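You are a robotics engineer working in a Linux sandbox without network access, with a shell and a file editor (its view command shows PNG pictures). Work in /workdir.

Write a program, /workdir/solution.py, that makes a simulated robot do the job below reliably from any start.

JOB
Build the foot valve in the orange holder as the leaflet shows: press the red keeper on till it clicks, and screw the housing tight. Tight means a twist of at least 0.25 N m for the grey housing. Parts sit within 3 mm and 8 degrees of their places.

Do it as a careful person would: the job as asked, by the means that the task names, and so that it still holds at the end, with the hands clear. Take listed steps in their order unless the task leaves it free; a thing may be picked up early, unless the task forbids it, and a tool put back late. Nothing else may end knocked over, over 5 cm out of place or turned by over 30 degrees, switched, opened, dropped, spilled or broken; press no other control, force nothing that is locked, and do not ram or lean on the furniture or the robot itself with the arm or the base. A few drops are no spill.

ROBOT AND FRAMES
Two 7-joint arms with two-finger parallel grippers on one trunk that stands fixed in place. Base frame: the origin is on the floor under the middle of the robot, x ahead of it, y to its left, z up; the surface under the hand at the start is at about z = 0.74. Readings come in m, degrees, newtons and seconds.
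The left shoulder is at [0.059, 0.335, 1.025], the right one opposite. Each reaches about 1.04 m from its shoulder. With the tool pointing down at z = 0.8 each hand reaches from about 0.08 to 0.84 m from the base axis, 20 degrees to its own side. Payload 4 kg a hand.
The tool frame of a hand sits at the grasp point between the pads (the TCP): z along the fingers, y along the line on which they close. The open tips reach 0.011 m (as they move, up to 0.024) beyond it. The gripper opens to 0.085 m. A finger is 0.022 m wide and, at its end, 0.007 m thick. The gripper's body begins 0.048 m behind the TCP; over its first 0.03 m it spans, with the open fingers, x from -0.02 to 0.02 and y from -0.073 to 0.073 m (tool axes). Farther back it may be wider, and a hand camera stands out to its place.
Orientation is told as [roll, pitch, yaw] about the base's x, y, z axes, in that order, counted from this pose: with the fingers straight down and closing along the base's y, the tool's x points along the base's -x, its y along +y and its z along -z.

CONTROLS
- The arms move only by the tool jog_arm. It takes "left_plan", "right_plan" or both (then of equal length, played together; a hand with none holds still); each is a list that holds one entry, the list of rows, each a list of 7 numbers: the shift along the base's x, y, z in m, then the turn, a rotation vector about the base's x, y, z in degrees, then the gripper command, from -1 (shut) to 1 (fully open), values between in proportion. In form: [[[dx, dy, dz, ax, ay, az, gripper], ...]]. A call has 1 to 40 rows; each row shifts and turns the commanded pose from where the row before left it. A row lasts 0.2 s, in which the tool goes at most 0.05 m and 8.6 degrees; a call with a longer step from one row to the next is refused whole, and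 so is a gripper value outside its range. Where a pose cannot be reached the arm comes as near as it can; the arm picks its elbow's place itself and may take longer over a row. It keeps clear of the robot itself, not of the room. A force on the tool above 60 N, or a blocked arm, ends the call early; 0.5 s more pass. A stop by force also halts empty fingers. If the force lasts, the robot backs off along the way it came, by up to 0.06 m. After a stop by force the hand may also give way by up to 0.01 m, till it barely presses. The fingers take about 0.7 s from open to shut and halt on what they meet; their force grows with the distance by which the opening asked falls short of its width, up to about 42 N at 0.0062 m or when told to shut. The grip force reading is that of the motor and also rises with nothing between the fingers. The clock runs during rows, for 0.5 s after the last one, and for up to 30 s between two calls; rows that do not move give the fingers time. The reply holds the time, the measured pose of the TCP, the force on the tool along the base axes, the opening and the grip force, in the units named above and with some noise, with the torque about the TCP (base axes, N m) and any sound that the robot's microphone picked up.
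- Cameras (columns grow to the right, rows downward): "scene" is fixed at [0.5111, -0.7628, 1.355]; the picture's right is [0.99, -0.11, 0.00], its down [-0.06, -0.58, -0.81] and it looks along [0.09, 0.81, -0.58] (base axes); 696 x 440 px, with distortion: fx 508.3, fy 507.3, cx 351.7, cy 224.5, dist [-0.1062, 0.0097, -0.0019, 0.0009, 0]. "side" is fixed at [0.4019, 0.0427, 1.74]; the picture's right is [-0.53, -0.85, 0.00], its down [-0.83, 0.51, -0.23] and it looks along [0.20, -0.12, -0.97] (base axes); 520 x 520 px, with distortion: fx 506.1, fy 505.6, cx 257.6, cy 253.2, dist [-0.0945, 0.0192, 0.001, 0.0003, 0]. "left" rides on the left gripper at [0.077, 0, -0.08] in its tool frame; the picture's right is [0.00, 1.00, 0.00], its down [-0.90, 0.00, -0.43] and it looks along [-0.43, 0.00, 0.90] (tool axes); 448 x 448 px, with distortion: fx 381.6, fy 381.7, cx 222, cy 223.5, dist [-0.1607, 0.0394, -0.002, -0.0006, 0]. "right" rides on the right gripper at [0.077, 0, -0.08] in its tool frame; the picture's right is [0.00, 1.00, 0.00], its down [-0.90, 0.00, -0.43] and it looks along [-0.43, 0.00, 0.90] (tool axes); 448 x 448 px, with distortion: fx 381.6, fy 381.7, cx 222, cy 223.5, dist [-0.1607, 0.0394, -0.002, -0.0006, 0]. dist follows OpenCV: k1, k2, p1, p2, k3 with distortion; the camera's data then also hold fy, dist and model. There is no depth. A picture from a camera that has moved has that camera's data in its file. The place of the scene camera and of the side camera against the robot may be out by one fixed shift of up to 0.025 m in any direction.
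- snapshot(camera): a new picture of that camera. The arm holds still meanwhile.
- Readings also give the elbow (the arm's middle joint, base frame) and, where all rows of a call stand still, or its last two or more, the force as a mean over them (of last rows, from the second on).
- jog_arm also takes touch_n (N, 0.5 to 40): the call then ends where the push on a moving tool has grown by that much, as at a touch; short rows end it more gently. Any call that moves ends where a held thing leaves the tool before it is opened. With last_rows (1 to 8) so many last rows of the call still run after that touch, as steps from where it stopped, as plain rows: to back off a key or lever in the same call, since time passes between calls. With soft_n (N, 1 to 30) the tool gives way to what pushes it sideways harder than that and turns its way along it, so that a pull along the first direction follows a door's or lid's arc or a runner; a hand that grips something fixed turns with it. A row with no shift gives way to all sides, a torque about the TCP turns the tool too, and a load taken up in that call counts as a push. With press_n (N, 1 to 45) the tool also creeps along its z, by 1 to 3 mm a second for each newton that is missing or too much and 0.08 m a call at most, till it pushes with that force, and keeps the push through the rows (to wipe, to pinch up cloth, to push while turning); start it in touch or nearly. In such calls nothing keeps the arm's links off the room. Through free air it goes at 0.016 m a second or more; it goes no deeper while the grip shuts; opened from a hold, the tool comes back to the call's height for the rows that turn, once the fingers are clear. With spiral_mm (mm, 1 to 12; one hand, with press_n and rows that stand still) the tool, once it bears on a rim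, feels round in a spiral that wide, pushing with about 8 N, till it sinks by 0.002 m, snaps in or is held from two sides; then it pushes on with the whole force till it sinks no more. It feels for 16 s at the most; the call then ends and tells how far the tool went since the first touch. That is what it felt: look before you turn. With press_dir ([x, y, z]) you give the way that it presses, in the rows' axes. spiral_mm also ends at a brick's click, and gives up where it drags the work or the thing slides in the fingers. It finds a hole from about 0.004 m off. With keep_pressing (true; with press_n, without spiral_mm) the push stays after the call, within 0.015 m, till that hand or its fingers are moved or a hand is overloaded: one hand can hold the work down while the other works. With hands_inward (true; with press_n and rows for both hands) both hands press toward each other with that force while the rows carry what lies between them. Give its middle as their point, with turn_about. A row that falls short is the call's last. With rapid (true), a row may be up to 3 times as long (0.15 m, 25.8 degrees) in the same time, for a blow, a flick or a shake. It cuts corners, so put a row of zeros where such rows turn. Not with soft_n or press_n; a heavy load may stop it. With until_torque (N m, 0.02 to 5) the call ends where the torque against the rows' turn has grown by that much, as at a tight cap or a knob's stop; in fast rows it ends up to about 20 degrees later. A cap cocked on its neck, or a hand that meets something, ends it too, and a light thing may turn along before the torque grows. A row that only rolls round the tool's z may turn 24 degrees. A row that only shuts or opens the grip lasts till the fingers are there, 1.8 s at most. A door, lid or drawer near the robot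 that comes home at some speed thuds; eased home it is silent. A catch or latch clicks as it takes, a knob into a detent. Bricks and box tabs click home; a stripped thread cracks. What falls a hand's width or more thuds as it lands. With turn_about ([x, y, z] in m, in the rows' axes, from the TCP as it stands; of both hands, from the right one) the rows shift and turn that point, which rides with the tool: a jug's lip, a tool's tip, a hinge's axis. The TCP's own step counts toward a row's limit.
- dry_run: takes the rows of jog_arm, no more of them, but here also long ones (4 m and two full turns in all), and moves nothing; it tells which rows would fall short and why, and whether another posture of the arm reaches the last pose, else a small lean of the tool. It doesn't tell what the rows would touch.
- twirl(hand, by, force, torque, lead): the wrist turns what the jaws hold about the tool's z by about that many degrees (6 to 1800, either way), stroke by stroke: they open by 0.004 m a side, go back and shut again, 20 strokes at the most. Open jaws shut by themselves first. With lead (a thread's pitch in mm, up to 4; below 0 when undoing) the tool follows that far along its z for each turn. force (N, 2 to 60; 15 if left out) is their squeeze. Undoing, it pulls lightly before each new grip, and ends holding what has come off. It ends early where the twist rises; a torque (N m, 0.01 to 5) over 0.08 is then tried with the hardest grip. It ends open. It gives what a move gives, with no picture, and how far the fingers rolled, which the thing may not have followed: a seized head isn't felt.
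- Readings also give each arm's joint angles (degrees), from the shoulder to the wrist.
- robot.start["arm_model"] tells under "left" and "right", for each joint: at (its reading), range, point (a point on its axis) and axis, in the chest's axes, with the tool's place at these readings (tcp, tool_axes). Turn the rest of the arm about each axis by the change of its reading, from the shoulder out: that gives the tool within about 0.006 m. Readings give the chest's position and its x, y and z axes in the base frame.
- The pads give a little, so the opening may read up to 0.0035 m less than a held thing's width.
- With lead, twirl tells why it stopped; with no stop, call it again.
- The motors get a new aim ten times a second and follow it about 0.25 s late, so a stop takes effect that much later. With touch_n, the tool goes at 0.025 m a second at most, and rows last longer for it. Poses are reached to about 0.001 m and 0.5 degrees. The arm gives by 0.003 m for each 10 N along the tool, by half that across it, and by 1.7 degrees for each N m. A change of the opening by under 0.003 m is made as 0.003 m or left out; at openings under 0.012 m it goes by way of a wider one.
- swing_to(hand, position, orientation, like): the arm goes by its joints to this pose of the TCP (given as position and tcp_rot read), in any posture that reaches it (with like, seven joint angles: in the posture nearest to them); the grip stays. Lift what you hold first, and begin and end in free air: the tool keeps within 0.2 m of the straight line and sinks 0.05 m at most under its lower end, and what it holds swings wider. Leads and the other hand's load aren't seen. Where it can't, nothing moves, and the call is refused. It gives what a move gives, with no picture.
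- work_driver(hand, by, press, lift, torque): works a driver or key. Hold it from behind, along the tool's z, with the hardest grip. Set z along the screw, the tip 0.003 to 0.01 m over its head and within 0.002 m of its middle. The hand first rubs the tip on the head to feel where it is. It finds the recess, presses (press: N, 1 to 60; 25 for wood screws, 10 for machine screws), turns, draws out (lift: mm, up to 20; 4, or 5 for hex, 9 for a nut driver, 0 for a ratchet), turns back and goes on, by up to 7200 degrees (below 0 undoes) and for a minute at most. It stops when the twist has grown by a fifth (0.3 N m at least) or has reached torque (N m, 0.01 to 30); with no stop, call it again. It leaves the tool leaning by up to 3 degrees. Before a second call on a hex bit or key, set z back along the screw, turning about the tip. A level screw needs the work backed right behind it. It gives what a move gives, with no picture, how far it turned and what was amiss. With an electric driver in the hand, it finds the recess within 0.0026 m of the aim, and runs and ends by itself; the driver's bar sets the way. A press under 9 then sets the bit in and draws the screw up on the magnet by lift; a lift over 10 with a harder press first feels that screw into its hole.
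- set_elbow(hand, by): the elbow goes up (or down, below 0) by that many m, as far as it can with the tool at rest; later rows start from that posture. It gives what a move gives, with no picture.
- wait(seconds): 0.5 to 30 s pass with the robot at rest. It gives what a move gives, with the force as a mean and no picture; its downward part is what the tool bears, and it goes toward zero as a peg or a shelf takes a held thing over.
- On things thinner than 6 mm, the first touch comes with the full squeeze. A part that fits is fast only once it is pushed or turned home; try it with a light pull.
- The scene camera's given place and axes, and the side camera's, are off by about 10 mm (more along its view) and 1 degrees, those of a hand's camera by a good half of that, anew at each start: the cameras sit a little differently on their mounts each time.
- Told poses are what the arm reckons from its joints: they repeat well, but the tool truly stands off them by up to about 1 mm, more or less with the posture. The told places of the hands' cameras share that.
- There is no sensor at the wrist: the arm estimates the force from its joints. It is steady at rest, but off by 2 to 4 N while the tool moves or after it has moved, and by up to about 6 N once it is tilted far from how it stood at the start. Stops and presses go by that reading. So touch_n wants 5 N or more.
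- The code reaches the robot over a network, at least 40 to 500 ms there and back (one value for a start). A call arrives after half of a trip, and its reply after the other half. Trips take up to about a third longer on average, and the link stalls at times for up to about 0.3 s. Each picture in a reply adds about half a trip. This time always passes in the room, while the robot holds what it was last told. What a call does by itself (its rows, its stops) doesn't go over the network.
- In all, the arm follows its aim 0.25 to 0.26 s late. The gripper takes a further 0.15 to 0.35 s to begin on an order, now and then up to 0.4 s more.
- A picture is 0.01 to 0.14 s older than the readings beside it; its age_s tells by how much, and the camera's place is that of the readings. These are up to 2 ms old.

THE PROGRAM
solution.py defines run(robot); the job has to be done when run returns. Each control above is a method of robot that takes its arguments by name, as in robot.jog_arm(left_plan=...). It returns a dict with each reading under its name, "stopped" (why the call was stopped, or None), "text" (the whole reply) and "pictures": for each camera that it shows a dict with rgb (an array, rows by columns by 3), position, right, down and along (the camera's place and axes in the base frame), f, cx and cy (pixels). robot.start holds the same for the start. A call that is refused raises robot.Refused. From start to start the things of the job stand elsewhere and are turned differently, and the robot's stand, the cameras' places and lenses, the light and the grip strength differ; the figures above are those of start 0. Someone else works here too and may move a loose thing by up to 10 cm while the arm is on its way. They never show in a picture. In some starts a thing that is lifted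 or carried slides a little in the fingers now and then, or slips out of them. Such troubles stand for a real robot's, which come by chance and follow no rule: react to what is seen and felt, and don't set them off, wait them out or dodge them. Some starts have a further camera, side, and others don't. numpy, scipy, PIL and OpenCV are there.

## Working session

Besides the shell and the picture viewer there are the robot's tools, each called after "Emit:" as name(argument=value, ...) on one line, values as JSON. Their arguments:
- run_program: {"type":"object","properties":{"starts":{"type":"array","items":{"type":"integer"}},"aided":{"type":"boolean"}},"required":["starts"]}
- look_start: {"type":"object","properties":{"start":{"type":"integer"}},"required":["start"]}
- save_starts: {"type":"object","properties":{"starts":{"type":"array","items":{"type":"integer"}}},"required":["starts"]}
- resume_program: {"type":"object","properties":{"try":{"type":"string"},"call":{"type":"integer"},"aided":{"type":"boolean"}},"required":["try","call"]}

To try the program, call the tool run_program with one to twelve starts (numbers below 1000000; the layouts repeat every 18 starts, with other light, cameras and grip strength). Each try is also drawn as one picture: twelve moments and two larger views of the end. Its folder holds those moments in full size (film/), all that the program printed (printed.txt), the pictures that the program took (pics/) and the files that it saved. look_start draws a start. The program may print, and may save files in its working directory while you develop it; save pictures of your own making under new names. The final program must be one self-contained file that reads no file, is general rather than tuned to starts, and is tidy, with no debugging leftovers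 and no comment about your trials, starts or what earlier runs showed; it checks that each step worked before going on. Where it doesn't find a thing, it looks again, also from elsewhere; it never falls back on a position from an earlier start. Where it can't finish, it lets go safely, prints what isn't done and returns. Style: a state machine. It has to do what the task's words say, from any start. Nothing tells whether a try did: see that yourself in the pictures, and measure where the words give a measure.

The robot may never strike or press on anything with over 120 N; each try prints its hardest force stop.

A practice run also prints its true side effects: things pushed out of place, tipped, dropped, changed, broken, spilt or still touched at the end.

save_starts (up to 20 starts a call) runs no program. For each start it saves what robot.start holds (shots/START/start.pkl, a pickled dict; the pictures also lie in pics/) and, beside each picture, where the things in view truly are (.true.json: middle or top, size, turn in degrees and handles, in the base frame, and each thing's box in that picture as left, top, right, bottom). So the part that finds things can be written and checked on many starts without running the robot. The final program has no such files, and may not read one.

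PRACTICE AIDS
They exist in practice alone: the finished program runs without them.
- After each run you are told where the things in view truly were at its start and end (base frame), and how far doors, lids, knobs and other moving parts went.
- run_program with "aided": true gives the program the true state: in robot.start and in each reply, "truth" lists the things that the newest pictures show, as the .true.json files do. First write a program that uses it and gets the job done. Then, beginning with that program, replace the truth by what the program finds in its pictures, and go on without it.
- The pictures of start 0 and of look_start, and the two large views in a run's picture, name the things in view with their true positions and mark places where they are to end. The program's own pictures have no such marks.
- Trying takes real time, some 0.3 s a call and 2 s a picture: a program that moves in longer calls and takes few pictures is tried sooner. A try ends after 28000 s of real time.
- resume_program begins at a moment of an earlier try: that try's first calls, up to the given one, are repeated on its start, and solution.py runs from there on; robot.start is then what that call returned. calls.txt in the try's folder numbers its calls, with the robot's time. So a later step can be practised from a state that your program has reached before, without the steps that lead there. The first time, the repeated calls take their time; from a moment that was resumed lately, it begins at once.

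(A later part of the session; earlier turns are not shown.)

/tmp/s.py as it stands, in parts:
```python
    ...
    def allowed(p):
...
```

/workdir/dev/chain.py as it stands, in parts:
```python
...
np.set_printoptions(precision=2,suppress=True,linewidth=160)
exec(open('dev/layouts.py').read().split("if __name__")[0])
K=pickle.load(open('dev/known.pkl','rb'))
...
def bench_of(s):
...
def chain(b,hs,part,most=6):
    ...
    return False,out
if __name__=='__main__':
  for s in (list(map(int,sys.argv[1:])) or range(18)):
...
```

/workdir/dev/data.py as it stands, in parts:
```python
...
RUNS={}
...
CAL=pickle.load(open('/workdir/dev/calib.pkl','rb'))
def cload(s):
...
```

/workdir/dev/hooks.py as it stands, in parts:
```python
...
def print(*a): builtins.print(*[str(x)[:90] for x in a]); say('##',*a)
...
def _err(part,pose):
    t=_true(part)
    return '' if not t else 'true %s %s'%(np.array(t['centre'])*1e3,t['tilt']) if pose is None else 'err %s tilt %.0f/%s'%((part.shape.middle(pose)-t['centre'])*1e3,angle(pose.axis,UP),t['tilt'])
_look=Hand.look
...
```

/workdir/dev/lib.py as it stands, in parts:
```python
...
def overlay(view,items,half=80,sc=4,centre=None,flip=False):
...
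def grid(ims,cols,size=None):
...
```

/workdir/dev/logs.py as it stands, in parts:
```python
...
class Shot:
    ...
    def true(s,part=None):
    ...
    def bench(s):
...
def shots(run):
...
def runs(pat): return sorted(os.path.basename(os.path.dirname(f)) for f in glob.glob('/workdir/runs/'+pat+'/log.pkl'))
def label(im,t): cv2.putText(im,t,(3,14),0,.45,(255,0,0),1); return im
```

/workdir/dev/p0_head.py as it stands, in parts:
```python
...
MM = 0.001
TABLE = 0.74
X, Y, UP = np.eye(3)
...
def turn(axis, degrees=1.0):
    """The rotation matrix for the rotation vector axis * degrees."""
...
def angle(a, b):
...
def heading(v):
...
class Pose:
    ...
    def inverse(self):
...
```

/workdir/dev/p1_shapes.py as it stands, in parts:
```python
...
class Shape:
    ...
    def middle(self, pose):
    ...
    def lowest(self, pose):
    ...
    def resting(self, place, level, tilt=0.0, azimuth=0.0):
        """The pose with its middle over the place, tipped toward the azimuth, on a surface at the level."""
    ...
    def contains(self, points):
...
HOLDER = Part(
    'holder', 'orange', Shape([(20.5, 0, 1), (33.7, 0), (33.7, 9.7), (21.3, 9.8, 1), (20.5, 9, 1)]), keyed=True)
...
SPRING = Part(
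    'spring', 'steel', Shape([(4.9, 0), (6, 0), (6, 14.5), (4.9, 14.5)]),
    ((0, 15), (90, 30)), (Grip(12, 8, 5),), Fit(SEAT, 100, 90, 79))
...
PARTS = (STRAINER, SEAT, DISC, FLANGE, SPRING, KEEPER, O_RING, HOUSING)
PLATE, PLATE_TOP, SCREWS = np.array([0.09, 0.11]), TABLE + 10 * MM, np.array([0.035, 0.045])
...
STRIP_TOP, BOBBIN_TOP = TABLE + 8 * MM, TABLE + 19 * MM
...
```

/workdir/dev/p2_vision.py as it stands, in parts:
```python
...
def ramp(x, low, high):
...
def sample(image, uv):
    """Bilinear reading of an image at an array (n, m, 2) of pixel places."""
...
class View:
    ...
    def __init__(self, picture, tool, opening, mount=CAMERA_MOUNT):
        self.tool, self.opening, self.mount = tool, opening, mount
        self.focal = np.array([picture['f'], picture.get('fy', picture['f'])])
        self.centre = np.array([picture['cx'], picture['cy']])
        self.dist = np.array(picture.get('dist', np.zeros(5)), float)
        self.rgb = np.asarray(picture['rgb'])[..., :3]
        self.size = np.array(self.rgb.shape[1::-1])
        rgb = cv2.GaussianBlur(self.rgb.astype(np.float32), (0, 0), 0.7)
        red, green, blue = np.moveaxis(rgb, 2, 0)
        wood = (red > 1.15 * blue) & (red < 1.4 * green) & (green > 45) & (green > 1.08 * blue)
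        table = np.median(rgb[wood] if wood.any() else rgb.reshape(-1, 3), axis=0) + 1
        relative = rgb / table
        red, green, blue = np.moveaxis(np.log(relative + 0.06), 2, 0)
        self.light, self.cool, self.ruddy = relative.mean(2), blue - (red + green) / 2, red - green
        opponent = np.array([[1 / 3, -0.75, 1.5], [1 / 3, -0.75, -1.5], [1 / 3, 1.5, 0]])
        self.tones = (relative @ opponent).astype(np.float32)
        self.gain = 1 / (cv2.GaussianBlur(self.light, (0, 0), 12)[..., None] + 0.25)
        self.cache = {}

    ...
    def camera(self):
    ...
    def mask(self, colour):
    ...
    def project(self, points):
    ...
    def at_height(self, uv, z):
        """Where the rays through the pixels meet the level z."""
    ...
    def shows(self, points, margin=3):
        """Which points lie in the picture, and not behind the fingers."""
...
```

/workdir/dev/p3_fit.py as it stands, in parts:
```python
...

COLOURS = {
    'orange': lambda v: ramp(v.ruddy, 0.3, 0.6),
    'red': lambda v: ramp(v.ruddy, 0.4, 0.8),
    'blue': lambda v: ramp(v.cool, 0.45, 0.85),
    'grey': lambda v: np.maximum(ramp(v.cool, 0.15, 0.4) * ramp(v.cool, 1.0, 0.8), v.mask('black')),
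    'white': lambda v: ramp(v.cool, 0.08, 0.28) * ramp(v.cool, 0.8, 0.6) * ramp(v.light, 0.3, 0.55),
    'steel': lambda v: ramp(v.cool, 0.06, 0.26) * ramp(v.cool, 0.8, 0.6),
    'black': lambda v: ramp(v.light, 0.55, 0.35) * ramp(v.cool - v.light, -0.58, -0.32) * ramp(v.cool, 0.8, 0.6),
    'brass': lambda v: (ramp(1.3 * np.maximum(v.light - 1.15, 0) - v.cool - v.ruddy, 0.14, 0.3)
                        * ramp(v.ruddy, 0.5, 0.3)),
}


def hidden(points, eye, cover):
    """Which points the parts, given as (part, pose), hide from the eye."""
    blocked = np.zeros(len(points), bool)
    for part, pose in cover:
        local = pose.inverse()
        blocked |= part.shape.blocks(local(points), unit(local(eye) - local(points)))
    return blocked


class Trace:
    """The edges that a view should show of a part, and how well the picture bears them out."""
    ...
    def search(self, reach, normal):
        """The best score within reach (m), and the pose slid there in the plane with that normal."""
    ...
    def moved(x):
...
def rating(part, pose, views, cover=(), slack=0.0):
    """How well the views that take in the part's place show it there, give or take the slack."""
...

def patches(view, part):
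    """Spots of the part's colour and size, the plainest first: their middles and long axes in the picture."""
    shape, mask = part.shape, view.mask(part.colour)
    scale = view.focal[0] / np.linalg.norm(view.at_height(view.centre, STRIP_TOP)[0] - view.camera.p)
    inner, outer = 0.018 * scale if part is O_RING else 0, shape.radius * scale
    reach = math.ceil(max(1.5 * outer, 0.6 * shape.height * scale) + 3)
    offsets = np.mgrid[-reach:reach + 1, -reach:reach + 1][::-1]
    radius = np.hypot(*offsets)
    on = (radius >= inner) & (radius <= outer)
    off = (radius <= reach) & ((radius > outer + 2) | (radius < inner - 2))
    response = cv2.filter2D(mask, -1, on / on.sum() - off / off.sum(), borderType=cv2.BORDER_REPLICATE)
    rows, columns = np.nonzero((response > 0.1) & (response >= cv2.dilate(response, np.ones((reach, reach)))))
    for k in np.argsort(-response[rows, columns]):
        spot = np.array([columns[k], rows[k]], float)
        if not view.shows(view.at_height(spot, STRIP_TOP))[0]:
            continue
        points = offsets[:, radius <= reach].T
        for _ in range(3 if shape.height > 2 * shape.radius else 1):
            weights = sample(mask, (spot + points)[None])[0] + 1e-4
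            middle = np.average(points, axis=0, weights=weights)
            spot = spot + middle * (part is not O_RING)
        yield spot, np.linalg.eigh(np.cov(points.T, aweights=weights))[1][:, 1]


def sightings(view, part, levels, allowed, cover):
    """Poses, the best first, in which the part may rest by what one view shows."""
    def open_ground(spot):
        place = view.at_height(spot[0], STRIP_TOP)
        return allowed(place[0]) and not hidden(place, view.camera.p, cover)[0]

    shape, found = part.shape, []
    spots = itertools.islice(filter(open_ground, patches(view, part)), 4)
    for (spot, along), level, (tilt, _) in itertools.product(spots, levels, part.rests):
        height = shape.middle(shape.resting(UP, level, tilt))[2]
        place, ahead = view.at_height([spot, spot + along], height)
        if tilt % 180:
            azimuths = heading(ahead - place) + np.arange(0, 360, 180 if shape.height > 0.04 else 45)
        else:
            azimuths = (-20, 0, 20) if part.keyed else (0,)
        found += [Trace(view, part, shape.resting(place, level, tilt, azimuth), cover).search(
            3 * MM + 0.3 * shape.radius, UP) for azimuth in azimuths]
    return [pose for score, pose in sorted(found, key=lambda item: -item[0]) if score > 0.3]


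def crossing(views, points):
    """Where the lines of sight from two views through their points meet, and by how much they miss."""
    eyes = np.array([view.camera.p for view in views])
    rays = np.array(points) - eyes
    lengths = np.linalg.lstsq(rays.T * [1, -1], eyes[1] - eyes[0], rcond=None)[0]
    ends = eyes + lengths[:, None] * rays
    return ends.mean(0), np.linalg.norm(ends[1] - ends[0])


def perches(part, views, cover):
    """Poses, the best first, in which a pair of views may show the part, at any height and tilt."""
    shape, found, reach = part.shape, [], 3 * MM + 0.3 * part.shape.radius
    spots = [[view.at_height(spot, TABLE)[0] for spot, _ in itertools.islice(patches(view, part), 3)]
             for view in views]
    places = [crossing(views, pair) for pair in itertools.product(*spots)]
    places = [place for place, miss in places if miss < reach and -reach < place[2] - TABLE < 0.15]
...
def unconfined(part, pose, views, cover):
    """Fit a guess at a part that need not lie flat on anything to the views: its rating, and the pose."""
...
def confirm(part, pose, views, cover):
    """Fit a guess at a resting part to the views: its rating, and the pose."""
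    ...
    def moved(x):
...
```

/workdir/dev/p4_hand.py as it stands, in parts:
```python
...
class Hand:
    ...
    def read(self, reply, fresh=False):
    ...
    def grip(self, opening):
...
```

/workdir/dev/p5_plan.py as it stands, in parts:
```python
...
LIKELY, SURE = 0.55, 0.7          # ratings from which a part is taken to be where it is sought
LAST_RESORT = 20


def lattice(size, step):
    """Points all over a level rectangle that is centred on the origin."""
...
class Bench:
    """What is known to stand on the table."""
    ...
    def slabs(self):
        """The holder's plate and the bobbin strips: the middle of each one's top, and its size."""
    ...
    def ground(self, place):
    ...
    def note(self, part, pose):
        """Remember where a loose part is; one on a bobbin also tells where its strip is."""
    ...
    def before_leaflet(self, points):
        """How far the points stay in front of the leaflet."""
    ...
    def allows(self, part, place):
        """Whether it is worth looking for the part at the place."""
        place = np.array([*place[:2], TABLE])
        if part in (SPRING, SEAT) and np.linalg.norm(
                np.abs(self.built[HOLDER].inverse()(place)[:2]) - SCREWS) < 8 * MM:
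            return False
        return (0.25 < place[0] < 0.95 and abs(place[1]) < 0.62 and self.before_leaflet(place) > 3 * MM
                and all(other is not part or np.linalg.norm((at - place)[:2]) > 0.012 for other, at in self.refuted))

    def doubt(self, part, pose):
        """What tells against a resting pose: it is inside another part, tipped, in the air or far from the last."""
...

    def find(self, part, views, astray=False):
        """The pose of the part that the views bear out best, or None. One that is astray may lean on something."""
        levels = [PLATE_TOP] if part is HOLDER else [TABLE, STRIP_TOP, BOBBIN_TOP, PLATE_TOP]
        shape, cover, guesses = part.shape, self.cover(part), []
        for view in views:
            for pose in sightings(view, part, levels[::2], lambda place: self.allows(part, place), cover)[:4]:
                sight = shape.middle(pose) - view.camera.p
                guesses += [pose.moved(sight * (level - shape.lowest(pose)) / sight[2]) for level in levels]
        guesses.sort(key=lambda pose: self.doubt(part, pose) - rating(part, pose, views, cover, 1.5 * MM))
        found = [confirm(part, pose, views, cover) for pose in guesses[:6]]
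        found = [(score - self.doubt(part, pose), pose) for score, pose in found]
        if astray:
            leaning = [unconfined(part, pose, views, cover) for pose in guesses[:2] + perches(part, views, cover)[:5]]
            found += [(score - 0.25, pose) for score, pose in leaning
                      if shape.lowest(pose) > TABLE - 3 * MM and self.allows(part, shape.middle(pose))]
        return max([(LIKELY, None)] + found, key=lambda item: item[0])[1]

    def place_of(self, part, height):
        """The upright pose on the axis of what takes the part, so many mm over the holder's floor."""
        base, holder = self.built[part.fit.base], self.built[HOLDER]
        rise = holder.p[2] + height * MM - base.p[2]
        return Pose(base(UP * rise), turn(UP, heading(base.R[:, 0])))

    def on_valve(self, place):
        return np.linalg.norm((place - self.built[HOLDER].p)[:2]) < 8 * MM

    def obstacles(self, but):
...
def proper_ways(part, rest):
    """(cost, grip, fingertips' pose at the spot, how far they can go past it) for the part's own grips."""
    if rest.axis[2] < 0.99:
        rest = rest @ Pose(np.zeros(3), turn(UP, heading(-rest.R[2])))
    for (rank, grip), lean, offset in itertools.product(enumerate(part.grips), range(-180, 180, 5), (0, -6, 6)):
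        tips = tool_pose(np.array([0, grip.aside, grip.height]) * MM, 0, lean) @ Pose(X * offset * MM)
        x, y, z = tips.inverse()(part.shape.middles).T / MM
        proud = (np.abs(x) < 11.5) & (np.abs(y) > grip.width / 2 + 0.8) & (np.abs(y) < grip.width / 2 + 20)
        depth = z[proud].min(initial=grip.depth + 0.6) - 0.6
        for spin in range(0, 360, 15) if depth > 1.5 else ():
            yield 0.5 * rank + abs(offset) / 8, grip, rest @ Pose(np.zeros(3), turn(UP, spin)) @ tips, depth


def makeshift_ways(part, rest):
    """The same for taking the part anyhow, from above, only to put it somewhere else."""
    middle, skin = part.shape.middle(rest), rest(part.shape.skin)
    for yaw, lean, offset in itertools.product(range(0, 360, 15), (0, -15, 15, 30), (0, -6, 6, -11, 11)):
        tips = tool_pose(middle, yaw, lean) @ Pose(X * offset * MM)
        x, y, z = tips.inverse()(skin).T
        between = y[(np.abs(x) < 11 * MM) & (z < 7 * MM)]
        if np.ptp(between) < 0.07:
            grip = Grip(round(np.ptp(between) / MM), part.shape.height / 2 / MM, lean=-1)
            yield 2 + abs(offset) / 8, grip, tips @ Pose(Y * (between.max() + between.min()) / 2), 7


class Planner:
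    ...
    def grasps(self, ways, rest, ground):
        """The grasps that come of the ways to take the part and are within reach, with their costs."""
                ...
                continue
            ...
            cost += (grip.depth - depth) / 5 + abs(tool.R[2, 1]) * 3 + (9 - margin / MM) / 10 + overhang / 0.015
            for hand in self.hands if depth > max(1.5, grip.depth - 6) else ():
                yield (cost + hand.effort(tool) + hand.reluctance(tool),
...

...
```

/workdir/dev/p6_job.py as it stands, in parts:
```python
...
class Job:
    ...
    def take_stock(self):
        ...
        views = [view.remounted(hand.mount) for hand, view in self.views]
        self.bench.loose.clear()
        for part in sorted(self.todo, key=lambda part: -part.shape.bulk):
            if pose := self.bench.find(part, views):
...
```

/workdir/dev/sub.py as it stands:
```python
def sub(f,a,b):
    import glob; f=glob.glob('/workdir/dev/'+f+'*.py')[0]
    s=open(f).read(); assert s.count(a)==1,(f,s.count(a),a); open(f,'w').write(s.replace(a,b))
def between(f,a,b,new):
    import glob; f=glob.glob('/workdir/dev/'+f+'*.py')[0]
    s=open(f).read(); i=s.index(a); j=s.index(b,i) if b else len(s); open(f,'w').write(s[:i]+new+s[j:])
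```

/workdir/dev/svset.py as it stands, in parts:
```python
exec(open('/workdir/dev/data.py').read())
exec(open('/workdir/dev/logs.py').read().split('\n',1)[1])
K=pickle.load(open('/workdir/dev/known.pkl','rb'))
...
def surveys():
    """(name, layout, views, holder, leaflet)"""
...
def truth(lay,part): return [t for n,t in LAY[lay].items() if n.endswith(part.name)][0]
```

```bash
cd /workdir && python - <<'EOF'
exec(open('dev/sub.py').read())
sub('p2',"""        self.gain = 1 /""","""        self.shade = self.light / (cv2.medianBlur(np.uint8(ramp(self.light, 0, 2.5) * 250), 41) / 100 + 0.01)
        self.gain = 1 /""")
sub('p3',"""    'steel': lambda v: ramp(v.cool, 0.06, 0.26) * ramp(v.cool, 0.8, 0.6),
""","""    'steel': lambda v: np.maximum(ramp(v.cool, 0.06, 0.26) * ramp(v.cool, 0.8, 0.6),
                                  ramp(v.shade, 0.8, 0.6) * ramp(v.ruddy, 0.3, 0.2)),
    'wood': lambda v: ramp(abs(v.cool + 0.12), 0.37, 0.22) * ramp(abs(v.ruddy), 0.3, 0.2) * ramp(v.light, 0.45, 0.6),
""")
sub('p3',"def patches(view, part):",'''def clutter(part, place, views, cover):
    """What share of the ground round a part at the place looks like neither wood nor a known part."""
    around = np.radians(np.arange(0, 360, 15))
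    ring = np.c_[np.cos(around), np.sin(around), 0 * around]
    points = np.vstack([place + ring * (part.shape.bulk + gap * MM) for gap in (8, 16)])
    wood = [sample(view.mask('wood'), view.project(points)[None])[0][
                view.shows(points) & ~hidden(points, view.camera.p, cover)]
            for view in views if view.shows(place[None])[0]]
    wood = np.concatenate(wood + [[0]])
    return 1 - wood.mean()


def patches(view, part):''')
between('p3',"def sightings(","def crossing(",'''def sightings(view, part, levels, allowed, cover):
    """Poses, the best first, in which the part may rest by what one view shows."""
    def open_ground(spot):
        place = view.at_height(spot[0], STRIP_TOP)
        return (allowed(place[0]) and not hidden(place, view.camera.p, cover)[0]
                and clutter(part, place[0], [view], cover) < 0.7)

    shape, found = part.shape, []
    spots = itertools.islice(filter(open_ground, patches(view, part)), 4)
    for (spot, along), (tilt, _) in itertools.product(spots, part.rests):
        tries = []
        for level in levels:
            height = shape.middle(shape.resting(UP, level, tilt))[2]
            place, ahead = view.at_height([spot, spot + along], height)
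            if tilt % 180:
                azimuths = heading(ahead - place) + np.arange(0, 360, 180 if shape.height > 0.04 else 45)
            else:
                azimuths = (-20, 0, 20) if part.keyed else (0,)
            tries += [Trace(view, part, shape.resting(place, level, tilt, azimuth), cover).search(
                3 * MM + 0.3 * shape.radius, UP) for azimuth in azimuths]
        found += sorted(tries, key=lambda item: -item[0])[:2 if tilt % 180 else 1]
    return [pose for score, pose in sorted(found, key=lambda item: -item[0]) if score > 0.3]


def distinct(part, poses):
    """The poses without those that are much like an earlier one."""
    kept = []
    for pose in poses:
        if all(np.linalg.norm(part.shape.middle(pose) - part.shape.middle(other)) > 2 * MM
               or np.trace(pose.R @ other.R.T) < 2.93 for other in kept):
            kept.append(pose)
    return kept


''')
between('p5',"    def find(self","    def place_of(",'''    def find(self, part, views, astray=False):
        """The pose of the part that the views bear out best, or None. One that is astray may lean on something."""
        levels = [PLATE_TOP] if part is HOLDER else [TABLE, STRIP_TOP, BOBBIN_TOP, PLATE_TOP]
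        shape, cover, guesses = part.shape, self.cover(part), []
        for view in views:
            for pose in sightings(view, part, levels[::2], lambda place: self.allows(part, place), cover)[:5]:
                sight = shape.middle(pose) - view.camera.p
                guesses += [pose.moved(sight * (level - shape.lowest(pose)) / sight[2]) for level in levels]
        guesses.sort(key=lambda pose: self.doubt(part, pose) - rating(part, pose, views, cover, 1.5 * MM))
        guesses = distinct(part, guesses)
        found = [confirm(part, pose, views, cover) for pose in guesses[:8]]
        found = [(score - self.doubt(part, pose) - 0.4 * clutter(part, shape.middle(pose), views, cover), pose)
                 for score, pose in found]
        if astray:
            leaning = guesses[:2] + distinct(part, perches(part, views, cover))[:5]
            leaning = [unconfined(part, pose, views, cover) for pose in leaning]
            found += [(score - 0.3, pose) for score, pose in leaning if self.possible(part, pose)]
        return max([(LIKELY, None)] + found, key=lambda item: item[0])[1]

    def possible(self, part, pose):
        """Whether the pose is in the area of work, and neither inside the table nor inside another part."""
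        skin = pose(part.shape.skin)
        return (part.shape.lowest(pose) > TABLE - 3 * MM and self.allows(part, part.shape.middle(pose))
                and all(other.shape.contains(at.inverse()(skin)).mean() < 0.25 for other, at in self.cover(part)))

''')
sub('p5',"(0.25 < place[0] < 0.95","(0.29 < place[0] < 0.95")
sub('p6',"        self.bench.loose.clear()\n","")
EOF
cat > dev/regress.py <<'EOF'
exec(open('/workdir/dev/logs.py').read())
import time
only=sys.argv[2].split(',') if len(sys.argv)>2 else None; R={}; t0=time.time()
for r in runs(sys.argv[1]):
    S=shots(r); seen=set()
    for i,s in enumerate(S[:-1]):
        if s.state=='LOCATE' and S[i-1].state=='LOCATE' and S[i+1].state=='PICK' and s.true() and (not only or s.part.name in only):
            t=s.true(); key=(s.part.name,tuple(np.round(t['centre'],2)))
            if key in seen: continue
            seen.add(key); b=s.bench(); V=[S[i-1].view,s.view]; p=b.find(s.part,V,astray='astray' in sys.argv)
            if not p: print(r,i,s.part.name,'NONE',t['tilt']); continue
            e=(s.part.shape.middle(p)-t['centre'])*1e3; tl=angle(p.axis,UP); tt=t['tilt']
            if s.part.reversible: tl,tt=min(tl,180-tl),min(tt,180-tt)
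            sc=rating(s.part,p,V,b.cover(s.part)); R.setdefault(s.part.name,[]).append((sc,clutter(s.part,s.part.shape.middle(p),V,b.cover(s.part)),np.abs(e).max()))
            if np.abs(e).max()>1.8 or abs(tl-tt)>4: print(r,i,s.part.name,'%.2f'%sc,e,'tilt %.0f/%s'%(tl,tt))
for n,L in R.items(): L=np.array(L); print(n,len(L),'min rating %.2f max clutter %.2f mean err %.2f'%(L[:,0].min(),L[:,1].max(),L[:,2].mean()))
print(time.time()-t0)
EOF
python dev/regress.py '02[5-8]*' > /tmp/r1.txt 2>&1 &
cat > dev/regsv.py <<'EOF'
exec(open('dev/svset.py').read())
import time
for name,lay,views,h,lf in surveys():
    if len(sys.argv)>1 and not any(name.startswith(a) for a in sys.argv[1:]): continue
    b=Bench(); b.built[HOLDER]=h; b.leaflet=lf; out=[]; t0=time.time()
    for part in sorted(PARTS,key=lambda p:-p.shape.bulk):
        p=b.find(part,views); t=truth(lay,part)
        if not p: out.append(part.name+' NONE'); continue
        b.note(part,p); e=np.linalg.norm(part.shape.middle(p)-t['centre'])*1e3
        if e>4 or abs(angle(p.axis,UP)-t['tilt']%180)>10: out.append('%s e%.0f t%.0f %s %.2f'%(part.name,e,angle(p.axis,UP),(part.shape.middle(p)*1e3).astype(int),rating(part,p,views,b.cover(part))))
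    print(name,'%.0fs'%(time.time()-t0),out,flush=True)
EOF
timeout 570 python dev/regsv.py 028 026 32 26 28 30 23 31 25; cat /tmp/r1.txt
```

```text
23 17s ['spring e2 t90 [ 698 -126  753] 0.92']
25 19s []
26 16s []
28 16s ['spring e1 t90 [750  -1 745] 0.95']
30 19s ['housing e486 t0 [432  57 782] 0.87', 'strainer e10 t0 [431  58 778] 1.14', 'spring e2 t90 [709 -46 746] 1.01']
31 19s []
32 15s ['seat e8 t0 [749 108 771] 1.45', 'keeper e10 t0 [562 -84 754] 1.09', 'spring e6 t0 [763  51 747] 0.60']
026_start0 62s []
026_start4 73 spring 0.93 [ 2.06  0.12 -1.  ] tilt 90/0
028_start0 52 flange 1.66 [ 1.92 -0.13  0.  ] tilt 0/0
strainer 17 min rating 1.46 max clutter 0.19 mean err 0.51
seat 11 min rating 1.22 max clutter 0.12 mean err 0.52
disc 11 min rating 1.35 max clutter 0.14 mean err 0.46
flange 10 min rating 1.40 max clutter 0.08 mean err 0.61
spring 9 min rating 0.93 max clutter 0.03 mean err 0.60
keeper 9 min rating 1.45 max clutter 0.04 mean err 0.58
o-ring 8 min rating 1.26 max clutter 0.14 mean err 0.58
housing 17 min rating 0.89 max clutter 0.37 mean err 0.65
84.28459548950195Traceback (most recent call last):
  File "/workdir/dev/regsv.py", line 7, in <module>
    p=b.find(part,views); t=truth(lay,part)
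  File "solution_src", line 998, in find
  File "solution_src", line 571, in sightings
  File "solution_src", line 556, in patches
  File "solution_src", line 264, in sample
cv2.error: OpenCV(4.12.0) /io/opencv/modules/imgproc/src/imgwarp.cpp:1713: error: (-215:Assertion failed) dst.cols < SHRT_MAX && dst.rows < SHRT_MAX && src.cols < SHRT_MAX && src.rows < SHRT_MAX in function 'remap'
```

```bash
cd /workdir && python - <<'EOF'
exec(open('dev/sub.py').read())
sub('p3',"""        points = offsets[:, radius <= reach].T
        for _ in range(3 if shape.height > 2 * shape.radius else 1):
            weights = sample(mask, (spot + points)[None])[0] + 1e-4
""","""        points = offsets[:, radius <= reach].T
        for _ in range(3 if shape.height > 2 * shape.radius else 1):
            weights = sample(mask, spot + offsets.transpose(1, 2, 0))[radius <= reach] + 1e-4
""")
sub('p6',"""        \"\"\"Find the loose parts in the survey's pictures, the big ones first.\"\"\"""","""        \"\"\"Find the loose parts in the survey's pictures, those of plain colours first.\"\"\"""")
sub('p6',"sorted(self.todo, key=lambda part: -part.shape.bulk)","sorted(self.todo, key=lambda part: list(COLOURS).index(part.colour))")
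between('p3',"COLOURS = {","def hidden(",'''COLOURS = {
    'orange': lambda v: ramp(v.ruddy, 0.3, 0.6),
    'red': lambda v: ramp(v.ruddy, 0.4, 0.8),
    'blue': lambda v: ramp(v.cool, 0.45, 0.85),
    'brass': lambda v: (ramp(1.3 * np.maximum(v.light - 1.15, 0) - v.cool - v.ruddy, 0.14, 0.3)
                        * ramp(v.ruddy, 0.5, 0.3)),
    'grey': lambda v: np.maximum(ramp(v.cool, 0.15, 0.4) * ramp(v.cool, 1.0, 0.8), v.mask('black')),
    'white': lambda v: ramp(v.cool, 0.08, 0.28) * ramp(v.cool, 0.8, 0.6) * ramp(v.light, 0.3, 0.55),
    'black': lambda v: ramp(v.light, 0.55, 0.35) * ramp(v.cool - v.light, -0.58, -0.32) * ramp(v.cool, 0.8, 0.6),
    'steel': lambda v: np.maximum(ramp(v.cool, 0.06, 0.26) * ramp(v.cool, 0.8, 0.6),
                                  ramp(v.shade, 0.8, 0.6) * ramp(v.ruddy, 0.3, 0.2)),
    'wood': lambda v: ramp(abs(v.cool + 0.12), 0.37, 0.22) * ramp(abs(v.ruddy), 0.3, 0.2) * ramp(v.light, 0.45, 0.6),
}


''')
EOF
cat > /tmp/a.py <<'EOF'
exec(open('dev/svset.py').read())
A=lambda v: ramp(v.cool, 0.06, 0.26) * ramp(v.cool, 0.8, 0.6)
VAR={'A':A,'B':COLOURS['steel'],'C':lambda v: np.maximum(A(v),ramp(v.shade,0.7,0.5)*ramp(v.ruddy,0.3,0.2))}
sets=[]
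for s in sorted(RUNS):
    if s in CAL:
        V,T,h=cload(s); sets.append((str(s),[v for t,_,v in V if t=='steel spring'],T['steel spring']))
for r in runs('02[5-8]*'):
    S=shots(r)
    for i,s in enumerate(S[:-1]):
        if s.part is SPRING and s.state=='LOCATE' and S[i+1].state=='PICK': sets.append((r[2:],[S[i-1].view,s.view],s.true()))
ims=[]
for name,V,t in sets:
    if len(V)!=2: continue
    c=np.array(t['centre']); lv=TABLE if c[2]<0.75 else STRIP_TOP; out=[]
    for k,f in VAR.items():
        COLOURS['steel']=f
        for v in V: v.cache.clear()
        up=confirm(SPRING,SPRING.shape.resting(c,lv),V,())[0]
        ly=max(confirm(SPRING,SPRING.shape.resting(c,lv,90,a),V,())[0] for a in range(0,180,20))
        out.append('%s %.2f/%.2f'%(k,up,ly))
    print(name,t['tilt'],*out)
    if name in('6_start4','26','23','8_start0','28','30'):
        for v in V:
            cc=v.project(c); M=np.array([[4,0,-(cc[0]-26)*4],[0,4,-(cc[1]-26)*4]],float)
            ims+=[label(overlay(v,[],half=26,sc=4,centre=cc),name)]+[cv2.cvtColor(cv2.warpAffine((VAR[k](v)*255).astype(np.uint8),M,(208,208)),cv2.COLOR_GRAY2BGR) for k in 'AB']
cv2.imwrite('/tmp/a.png',grid(ims,6))
EOF
python /tmp/a.py
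```

```text
18 0 A 1.20/0.84 B 1.12/0.87 C 1.14/0.88
19 0 A 1.14/0.86 B 1.10/0.90 C 1.12/0.89
20 0 A 1.15/0.87 B 1.06/0.86 C 1.08/0.89
21 0 A 1.22/0.84 B 1.10/0.97 C 1.14/0.89
22 0 A 1.17/0.77 B 1.05/0.92 C 1.10/0.86
24 0 A 1.11/0.85 B 0.83/0.92 C 0.86/0.91
25 0 A 0.95/0.65 B 1.03/0.83 C 0.99/0.74
26 90 A 0.52/0.78 B 0.58/0.87 C 0.55/0.86
28 0 A 1.21/0.89 B 1.05/0.93 C 1.06/0.90
30 0 A 1.07/0.75 B 0.99/0.88 C 0.96/0.80
31 0 A 1.22/0.86 B 1.10/0.93 C 1.16/0.90
32 0 A 1.27/0.90 B 1.12/0.95 C 1.15/0.94
33 0 A 1.35/0.79 B 1.12/0.89 C 1.17/0.85
34 180 A 1.22/0.81 B 1.09/0.96 C 1.11/0.92
5_start3 0 A 1.11/0.77 B 1.17/1.04 C 1.17/0.93
6_start0 0 A 0.85/0.56 B 1.06/0.86 C 1.00/0.77
6_start1 0 A 1.17/0.85 B 1.15/1.07 C 1.18/1.02
6_start2 0 A 1.10/0.82 B 1.02/0.82 C 1.05/0.82
6_start4 0 A 1.00/0.67 B 0.88/0.94 C 0.87/0.88
6_start5 0 A 1.25/0.78 B 0.94/0.89 C 0.97/0.88
8_start0 0 A 0.87/0.61 B 1.07/0.91 C 1.05/0.79
8_start1 0 A 1.09/0.91 B 1.12/1.09 C 1.12/1.04
8_start6 0 A 1.22/1.16 B 1.29/1.22 C 1.23/1.18
```

View /tmp/a.png

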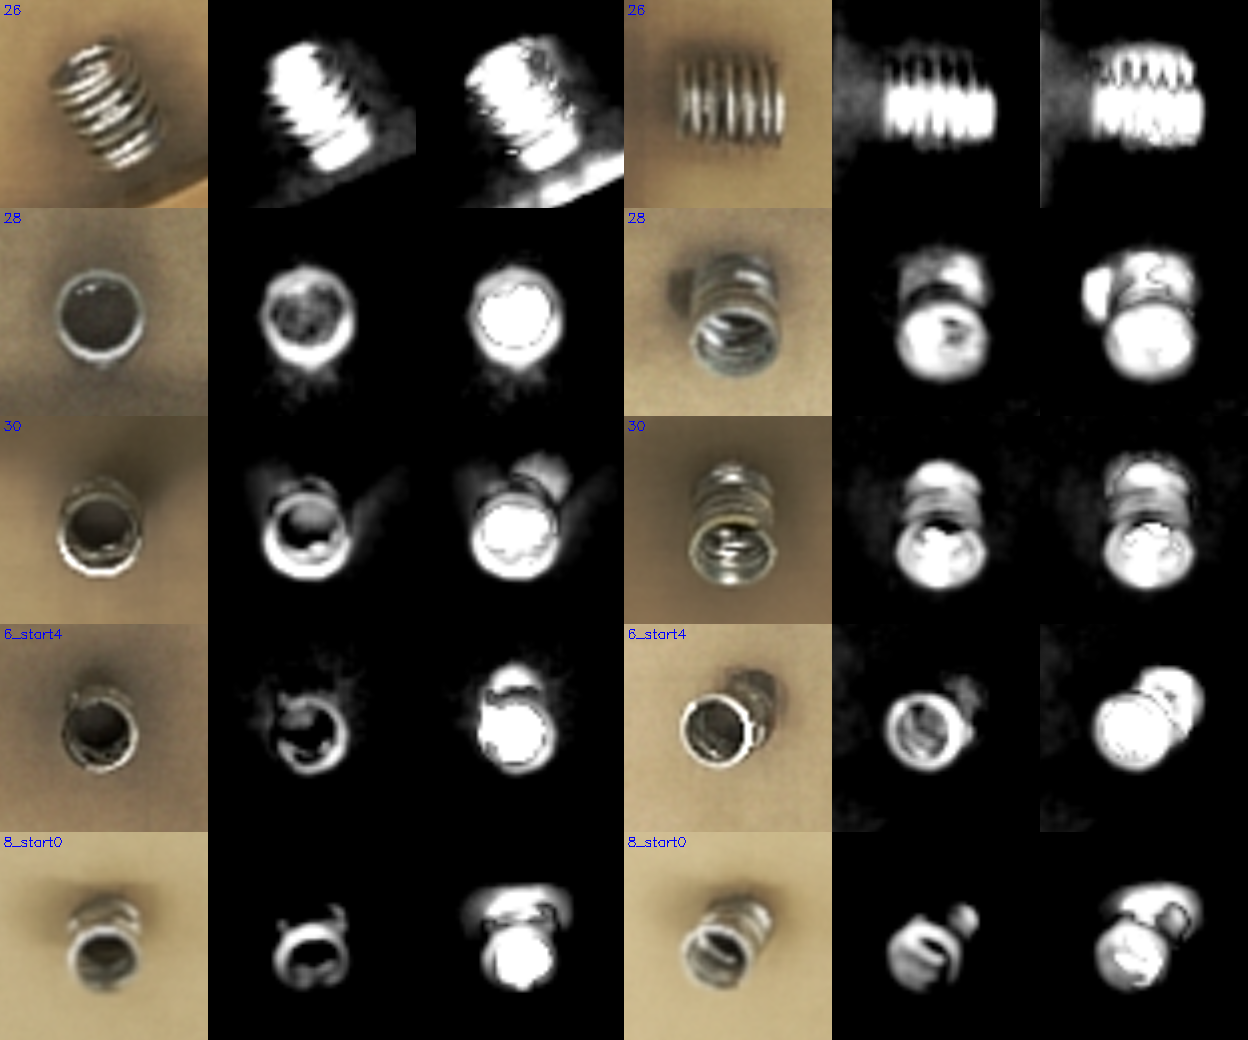

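```bash
cd /workdir && python - <<'EOF'
exec(open('dev/sub.py').read())
sub('p2',"""        self.shade = self.light / (cv2.medianBlur(np.uint8(ramp(self.light, 0, 2.5) * 250), 41) / 100 + 0.01)
""","")
sub('p3',"""    'steel': lambda v: np.maximum(ramp(v.cool, 0.06, 0.26) * ramp(v.cool, 0.8, 0.6),
                                  ramp(v.shade, 0.8, 0.6) * ramp(v.ruddy, 0.3, 0.2)),
""","""    'steel': lambda v: ramp(v.cool, 0.06, 0.26) * ramp(v.cool, 0.8, 0.6),
""")
s=open('dev/regsv.py').read().replace("key=lambda p:-p.shape.bulk","key=lambda p:list(COLOURS).index(p.colour)"); open('dev/regsv.py','w').write(s)
EOF
(timeout 570 python dev/regsv.py 028 > /tmp/r1.txt 2>&1; python dev/regress.py '02[5-8]*' spring >> /tmp/r1.txt 2>&1) & timeout 570 python dev/regsv.py 026_start1 026_start4 026_start0 32 26 28 30 23 31 25; wait; cat /tmp/r1.txt
```

```text
23 16s []
25 17s []
26 15s []
28 13s []
30 16s []
31 19s []
32 13s ['keeper e10 t0 [562 -84 754] 1.09', 'seat e8 t0 [749 108 771] 1.45', 'spring e4 t90 [761  52 745] 0.58']
026_start0 54s []
026_start1 66s []
026_start4 68s []
028_start0 52s []
028_start1 67s []
028_start6 71s []
028_start8 60s []
spring 9 min rating 0.85 max clutter 0.03 mean err 0.63
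6.084491014480591
```

```bash
cd /workdir && python - <<'EOF'
exec(open('dev/sub.py').read())
sub('p5',"range(-180, 180, 5), (0, -6, 6)):","range(-180, 180, 5), OFFSETS):")
sub('p5',"LAST_RESORT = 20\n","LAST_RESORT = 20\nOFFSETS = (0, -4.5, 4.5, -7.5, 7.5)   # mm from the middle of the pads at which a part may be held\n")
sub('p5',"if depth > max(1.5, grip.depth - 6) else ()","if depth > max(1, grip.depth - 6) else ()")
sub('p5',"(0, -15, 15, 30), (0, -6, 6, -11, 11)):","(0, -15, 15, -30, 30), (*OFFSETS, -12, 12)):")
EOF
cat > dev/mc.py <<'EOF'
exec(open('dev/chain.py').read().split("if __name__")[0])
from scipy.spatial import cKDTree
def case(seed,names=None):
    rng=np.random.default_rng(seed); s=int(rng.integers(18)); b,hs=bench_of(s)
    pool=[p for p in PARTS if not names or p.name in names]; part=pool[seed%len(pool)]
    for p in PARTS[:PARTS.index(part)]: b.built[p]=b.place_of(p,p.fit.home); del b.loose[p]
    start=part.shape.middle(b.loose[part]); del b.loose[part]
    origin=start+rng.random()*(b.built[HOLDER].p-start)
    P=np.vstack([at(o.shape.skin) for o,at in b.cover()]+[pose(lattice(size,4*MM)) for pose,size in b.slabs()])
    P=np.vstack([P,P*[1,1,0]+[0,0,TABLE+.002]]); tree=cKDTree(P)
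    tilt=part.rests[rng.integers(len(part.rests))][0]; az=rng.random()*360
    def clear(pl):
        pose=part.shape.resting(pl,TABLE,tilt,az); k=pose(part.shape.skin)
        return pose if tree.query(k)[0].min()>2.2*MM and b.ground(pl)==TABLE and b.before_leaflet(k)>MM else None
    for _ in range(200):
        d=turn(UP,rng.random()*360)@X; pl=origin+d*rng.random()*0.08
        if clear(pl): break
    else: return None
    d=turn(UP,rng.random()*360)@X; far=rng.exponential(0.1); touch=False
    for k in range(int(far/MM)):
        if not clear(pl+d*MM): touch=True; break
        if not(0.36<pl[0] and abs(pl[1])<0.5): break
        pl=pl+d*MM
    b.loose[part]=clear(pl)
    return s,b,hs,part,tilt,pl,touch
if __name__=='__main__':
  names=sys.argv[3].split(',') if len(sys.argv)>3 else None; n=bad=0
  for seed in range(int(sys.argv[1]),int(sys.argv[2])):
    c=case(seed,names)
    if not c: continue
    s,b,hs,part,tilt,pl,touch=c; t0=time.time(); ok,out=chain(b,hs,part,4); n+=1; bad+=not ok
    if not ok or len(out)>2: print(seed,'OK' if ok else 'FAIL','lay',s,part.name,tilt,(pl[:2]*1e3).astype(int),'touch' if touch else '',', '.join(out)[:150],flush=True)
  print(bad,'of',n)
EOF
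timeout 575 python dev/mc.py 0 120 > /tmp/r1.txt 2>&1 & timeout 575 python dev/mc.py 120 240; wait; cat /tmp/r1.txt
```

```text
Traceback (most recent call last):
  File "/workdir/dev/mc.py", line 1, in <module>
    exec(open('dev/chain.py').read().split("if __name__")[0])
    ~~~~^^^^^^^^^^^^^^^^^^^^^^^^^^^^^^^^^^^^^^^^^^^^^^^^^^^^^
  File "<string>", line 4
    exec(open('dev/layouts.py').read().split("
                                             ^
SyntaxError: unterminated string literal (detected at line 4)Traceback (most recent call last):
  File "/workdir/dev/mc.py", line 1, in <module>
    exec(open('dev/chain.py').read().split("if __name__")[0])
    ~~~~^^^^^^^^^^^^^^^^^^^^^^^^^^^^^^^^^^^^^^^^^^^^^^^^^^^^^
  File "<string>", line 4
    exec(open('dev/layouts.py').read().split("
                                             ^
SyntaxError: unterminated string literal (detected at line 4)
```

```bash
cd /workdir && sed -i '1s/.*/exec(open("dev\/chain.py").read().rsplit("\\nif __name__",1)[0])/' dev/mc.py && head -1 dev/mc.py && export OMP_NUM_THREADS=1 OPENBLAS_NUM_THREADS=1; (timeout 575 python dev/mc.py 0 120 > /tmp/r1.txt 2>&1 &  timeout 575 python dev/mc.py 120 240; wait; cat /tmp/r1.txt)
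```

```text
exec(open("dev/chain.py").read().rsplit("\nif __name__",1)[0])
120 FAIL lay 5 strainer 180 [634  16] touch l40 0>0 t180+0 (6s), r51 0>0 t180+0 (4s), r51 0>0 t180+0 (4s), r51 0>0 t180+0 (4s)
123 OK lay 0 flange 180 [729  47] touch l28 -35>0 t145+0 (4s), r28 -40>35 t60+0 (3s), l14 0>0 fit (1s)
125 FAIL lay 8 keeper 180 [660   7] touch l18 0>0 t180+0 (8s), l18 0>0 t180+0 (4s), l18 0>0 t180+0 (4s), l18 0>0 t180+0 (4s)
131 OK lay 8 flange 135 [717  89] touch l28 4/11>0 t140+0 (1s), l28 25>-50 t60+0 (3s), l14 0>0 fit (1s)
133 FAIL lay 9 keeper 180 [610 -29] touch l18 5>0 t175+0 (8s), l18 0>0 t180+0 (4s), l18 0>0 t180+0 (4s), l18 0>0 t180+0 (4s)
135 OK lay 8 housing 90 [537 132] touch r52 0>0 t90+0 (8s), r52 35>-55 t0+0 (5s), l38 0>0 fit (2s)
137 OK lay 8 seat 111 [359 308]  l6 9>0 t120+0 (3s), r34 22/14>-45 t45+0 (4s), l6 0>0 fit (1s)
141 FAIL lay 7 keeper 180 [359 -94]  l18 0>0 t180+0 (4s), l18 0>0 t180+0 (3s), l18 0>0 t180+0 (3s), l18 0>0 t180+0 (3s)
144 FAIL lay 5 strainer 180 [792  90] touch l40 -15>-15 t180+0 (3s), r51 0>0 t180+0 (4s), r51 0>0 t180+0 (5s), r51 0>0 t180+0 (5s)
147 FAIL lay 1 flange 180 [ 558 -129] touch NO PLAN
159 FAIL lay 15 housing 180 [674  -8]  r52 0>0 t180+0 (2s), r52 0>0 t180+0 (3s), r52 0>0 t180+0 (3s), r52 0>0 t180+0 (2s)
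163 OK lay 8 flange 180 [750 107]  l28 -10>0 t170+0 (3s), l28 25>-50 t60+0 (3s), l14 0>0 fit (1s)
176 FAIL lay 4 strainer 180 [678  19] touch l51 0>0 t180+0 (5s), l51 0>0 t180+0 (5s), l51 0>0 t180+0 (6s), l51 0>0 t180+0 (5s)
179 FAIL lay 17 flange 180 [636  18] touch r28 5>5 t180+0 (9s), r28 0>0 t180+0 (5s), r28 0>0 t180+0 (5s), r28 0>0 t180+0 (5s)
181 FAIL lay 12 keeper 180 [ 359 -164]  l18 0>0 t180+0 (4s), l18 0>0 t180+0 (4s), l18 0>0 t180+0 (4s), l18 0>0 t180+0 (4s)
183 FAIL lay 17 housing 180 [590  13] touch l52 0>0 t180+0 (3s), r52 0>0 t180+0 (3s), r52 0>0 t180+0 (3s), r52 0>0 t180+0 (3s)
191 FAIL lay 1 housing 180 [ 488 -146]  r52 0>0 t180+0 (3s), r52 0>0 t180+0 (2s), r52 0>0 t180+0 (3s), r52 0>0 t180+0 (2s)
197 FAIL lay 16 keeper 180 [685   7]  l17* 0>0 t180+0 (9s), l18 0>0 t180+0 (4s), r18 0>0 t180+0 (4s), r18 0>0 t180+0 (4s)
199 FAIL lay 7 housing 180 [568 -85] touch r52 0>0 t180+0 (3s), l52 0>0 t180+0 (2s), l52 0>0 t180+0 (2s), l52 0>0 t180+0 (2s)
203 FAIL lay 5 flange 180 [670  11]  l28 0>0 t180+0 (4s), r28 0>0 t180+0 (4s), r28 0>0 t180+0 (4s), r28 0>0 t180+0 (4s)
205 FAIL lay 9 keeper 180 [ 722 -141] touch r18 0>0 t180+0 (4s), l18 0>0 t180+0 (4s), l18 0>0 t180+0 (4s), l18 0>0 t180+0 (4s)
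208 FAIL lay 16 strainer 180 [574  78] touch r51 0>0 t180+0 (5s), r51 0>0 t180+0 (5s), r51 0>0 t180+0 (5s), r51 0>0 t180+0 (5s)
211 FAIL lay 2 flange 135 [580 -30] touch l28 -1/-11>0 t135+0 (5s), l28 0>0 t135+0 (2s), l28 0>0 t135+0 (2s), l28 0>0 t135+0 (2s)
215 OK lay 15 housing 180 [ 858 -154] touch r52 -45>35 t100+0 (1s), r52 35>-55 t0+0 (5s), l38 0>0 fit (2s)
216 FAIL lay 17 strainer 180 [541  63] touch l51 0>0 t180+0 (5s), l51 0>0 t180+0 (5s), l51 0>0 t180+0 (5s), l51 0>0 t180+0 (5s)
219 FAIL lay 2 flange 180 [625  69]  l28 0>0 t180+0 (3s), l28 0>0 t180+0 (3s), l28 0>0 t180+0 (3s), l28 0>0 t180+0 (3s)
220 FAIL lay 14 spring 90 [757  11] touch NO PLAN
2 FAIL lay 15 disc 0 [789 116] touch NO PLAN
5 FAIL lay 12 keeper 180 [637  93]  l18 0>0 t180+0 (3s), l18 0>0 t180+0 (4s), l18 0>0 t180+0 (4s), l18 0>0 t180+0 (4s)
13 FAIL lay 16 keeper 180 [750 -34]  r18 -10>0 t170+0 (3s), r18 0>0 t180+0 (4s), r18 0>0 t180+0 (4s), r18 0>0 t180+0 (4s)
15 FAIL lay 16 housing 180 [551  37] touch l52 0>0 t180+0 (3s), l52 0>0 t180+0 (2s), l52 0>0 t180+0 (2s), l52 0>0 t180+0 (2s)
16 OK lay 9 strainer 82 [787 -52]  r40 -18>0 t100+0 (4s), l51 -42>40 t0+0 (8s), l41 0>0 fit (2s)
19 OK lay 10 flange 135 [610 -28]  l28 0>0 t135+0 (3s), r28 -40>35 t60+0 (3s), l14 0>0 fit (1s)
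21 FAIL lay 5 keeper 180 [759 -12]  r18 -15>0 t165+0 (3s), r18 0>0 t180+0 (4s), r18 0>0 t180+0 (4s), r18 0>0 t180+0 (4s)
23 FAIL lay 0 housing 180 [632 -77]  r52 0>0 t180+0 (2s), l52 0>0 t180+0 (3s), l52 0>0 t180+0 (3s), l52 0>0 t180+0 (3s)
27 OK lay 0 flange 180 [720  77]  l28 -10>0 t170+0 (4s), r28 -40>35 t60+0 (3s), l14 0>0 fit (1s)
31 FAIL lay 9 housing 180 [ 501 -315]  r52 0>0 t180+0 (2s), l52 0>0 t180+0 (3s), l52 0>0 t180+0 (3s), l52 0>0 t180+0 (3s)
34 FAIL lay 1 disc 0 [582 -70] touch NO PLAN
37 FAIL lay 2 keeper 180 [481 -10] touch l18 5>0 t175+0 (11s), l18 0>0 t180+0 (4s), l18 0>0 t180+0 (4s), l18 0>0 t180+0 (4s)
39 OK lay 17 housing 90 [505 -37]  l52 0>0 t90+0 (7s), r52 35>-55 t0+0 (7s), l38 0>0 fit (2s)
40 FAIL lay 10 strainer 180 [653 167] touch l51 0>0 t180+0 (5s), r51 0>0 t180+0 (5s), r51 0>0 t180+0 (5s), r51 0>0 t180+0 (5s)
43 OK lay 9 flange 135 [682 117]  l28 1/-11>0 t135+0 (2s), l28 30>-45 t60+0 (5s), l14 0>0 fit (1s)
47 FAIL lay 1 housing 180 [ 535 -129] touch l52 0>0 t180+0 (3s), r52 0>0 t180+0 (3s), r52 0>0 t180+0 (3s), r52 0>0 t180+0 (3s)
51 FAIL lay 6 flange 180 [627 -46]  l28 0>0 t180+0 (4s), l28 0>0 t180+0 (4s), l28 0>0 t180+0 (4s), l28 0>0 t180+0 (4s)
55 FAIL lay 17 housing 180 [503  81]  l52 0>0 t180+0 (3s), r52 0>0 t180+0 (3s), r52 0>0 t180+0 (3s), r52 0>0 t180+0 (3s)
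56 FAIL lay 6 strainer 180 [583  47]  l51 0>0 t180+0 (5s), l51 0>0 t180+0 (5s), l51 0>0 t180+0 (5s), l51 0>0 t180+0 (5s)
59 OK lay 14 flange 135 [558 132] touch r28 -9/11>0 t145+0 (3s), r28 30>-45 t60+0 (4s), l14 0>0 fit (1s)
64 FAIL lay 9 strainer 180 [755  -4]  r51 -15>-15 t180+0 (4s), l51 0>0 t180+0 (5s), l51 0>0 t180+0 (5s), l51 0>0 t180+0 (5s)
67 OK lay 14 flange 135 [594  80]  l21* 15>0 t132+0 (11s), l28 25>-50 t60+0 (4s), l14 0>0 fit (1s)
72 FAIL lay 17 strainer 180 [494 176]  l51 0>0 t180+0 (5s), l51 0>0 t180+0 (5s), l51 0>0 t180+0 (5s), l51 0>0 t180+0 (5s)
77 FAIL lay 1 keeper 180 [ 521 -119] touch r18 5>0 t175+0 (9s), r18 0>0 t180+0 (4s), r18 0>0 t180+0 (3s), r18 0>0 t180+0 (3s)
79 FAIL lay 1 housing 180 [ 454 -320]  r52 0>0 t180+0 (2s), r52 0>0 t180+0 (2s), r52 0>0 t180+0 (2s), r52 0>0 t180+0 (2s)
80 FAIL lay 16 strainer 180 [478 213]  l51 0>0 t180+0 (5s), r51 0>0 t180+0 (5s), r51 0>0 t180+0 (5s), r51 0>0 t180+0 (5s)
93 FAIL lay 17 keeper 180 [633  24] touch l18 5>0 t175+0 (11s), r18 0>0 t180+0 (5s), r18 0>0 t180+0 (5s), r18 0>0 t180+0 (5s)
96 FAIL lay 14 strainer 180 [597 262]  l51 0>0 t180+0 (4s), l51 0>0 t180+0 (5s), l51 0>0 t180+0 (5s), l51 0>0 t180+0 (5s)
98 FAIL lay 6 disc 0 [725  67]  NO PLAN
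```

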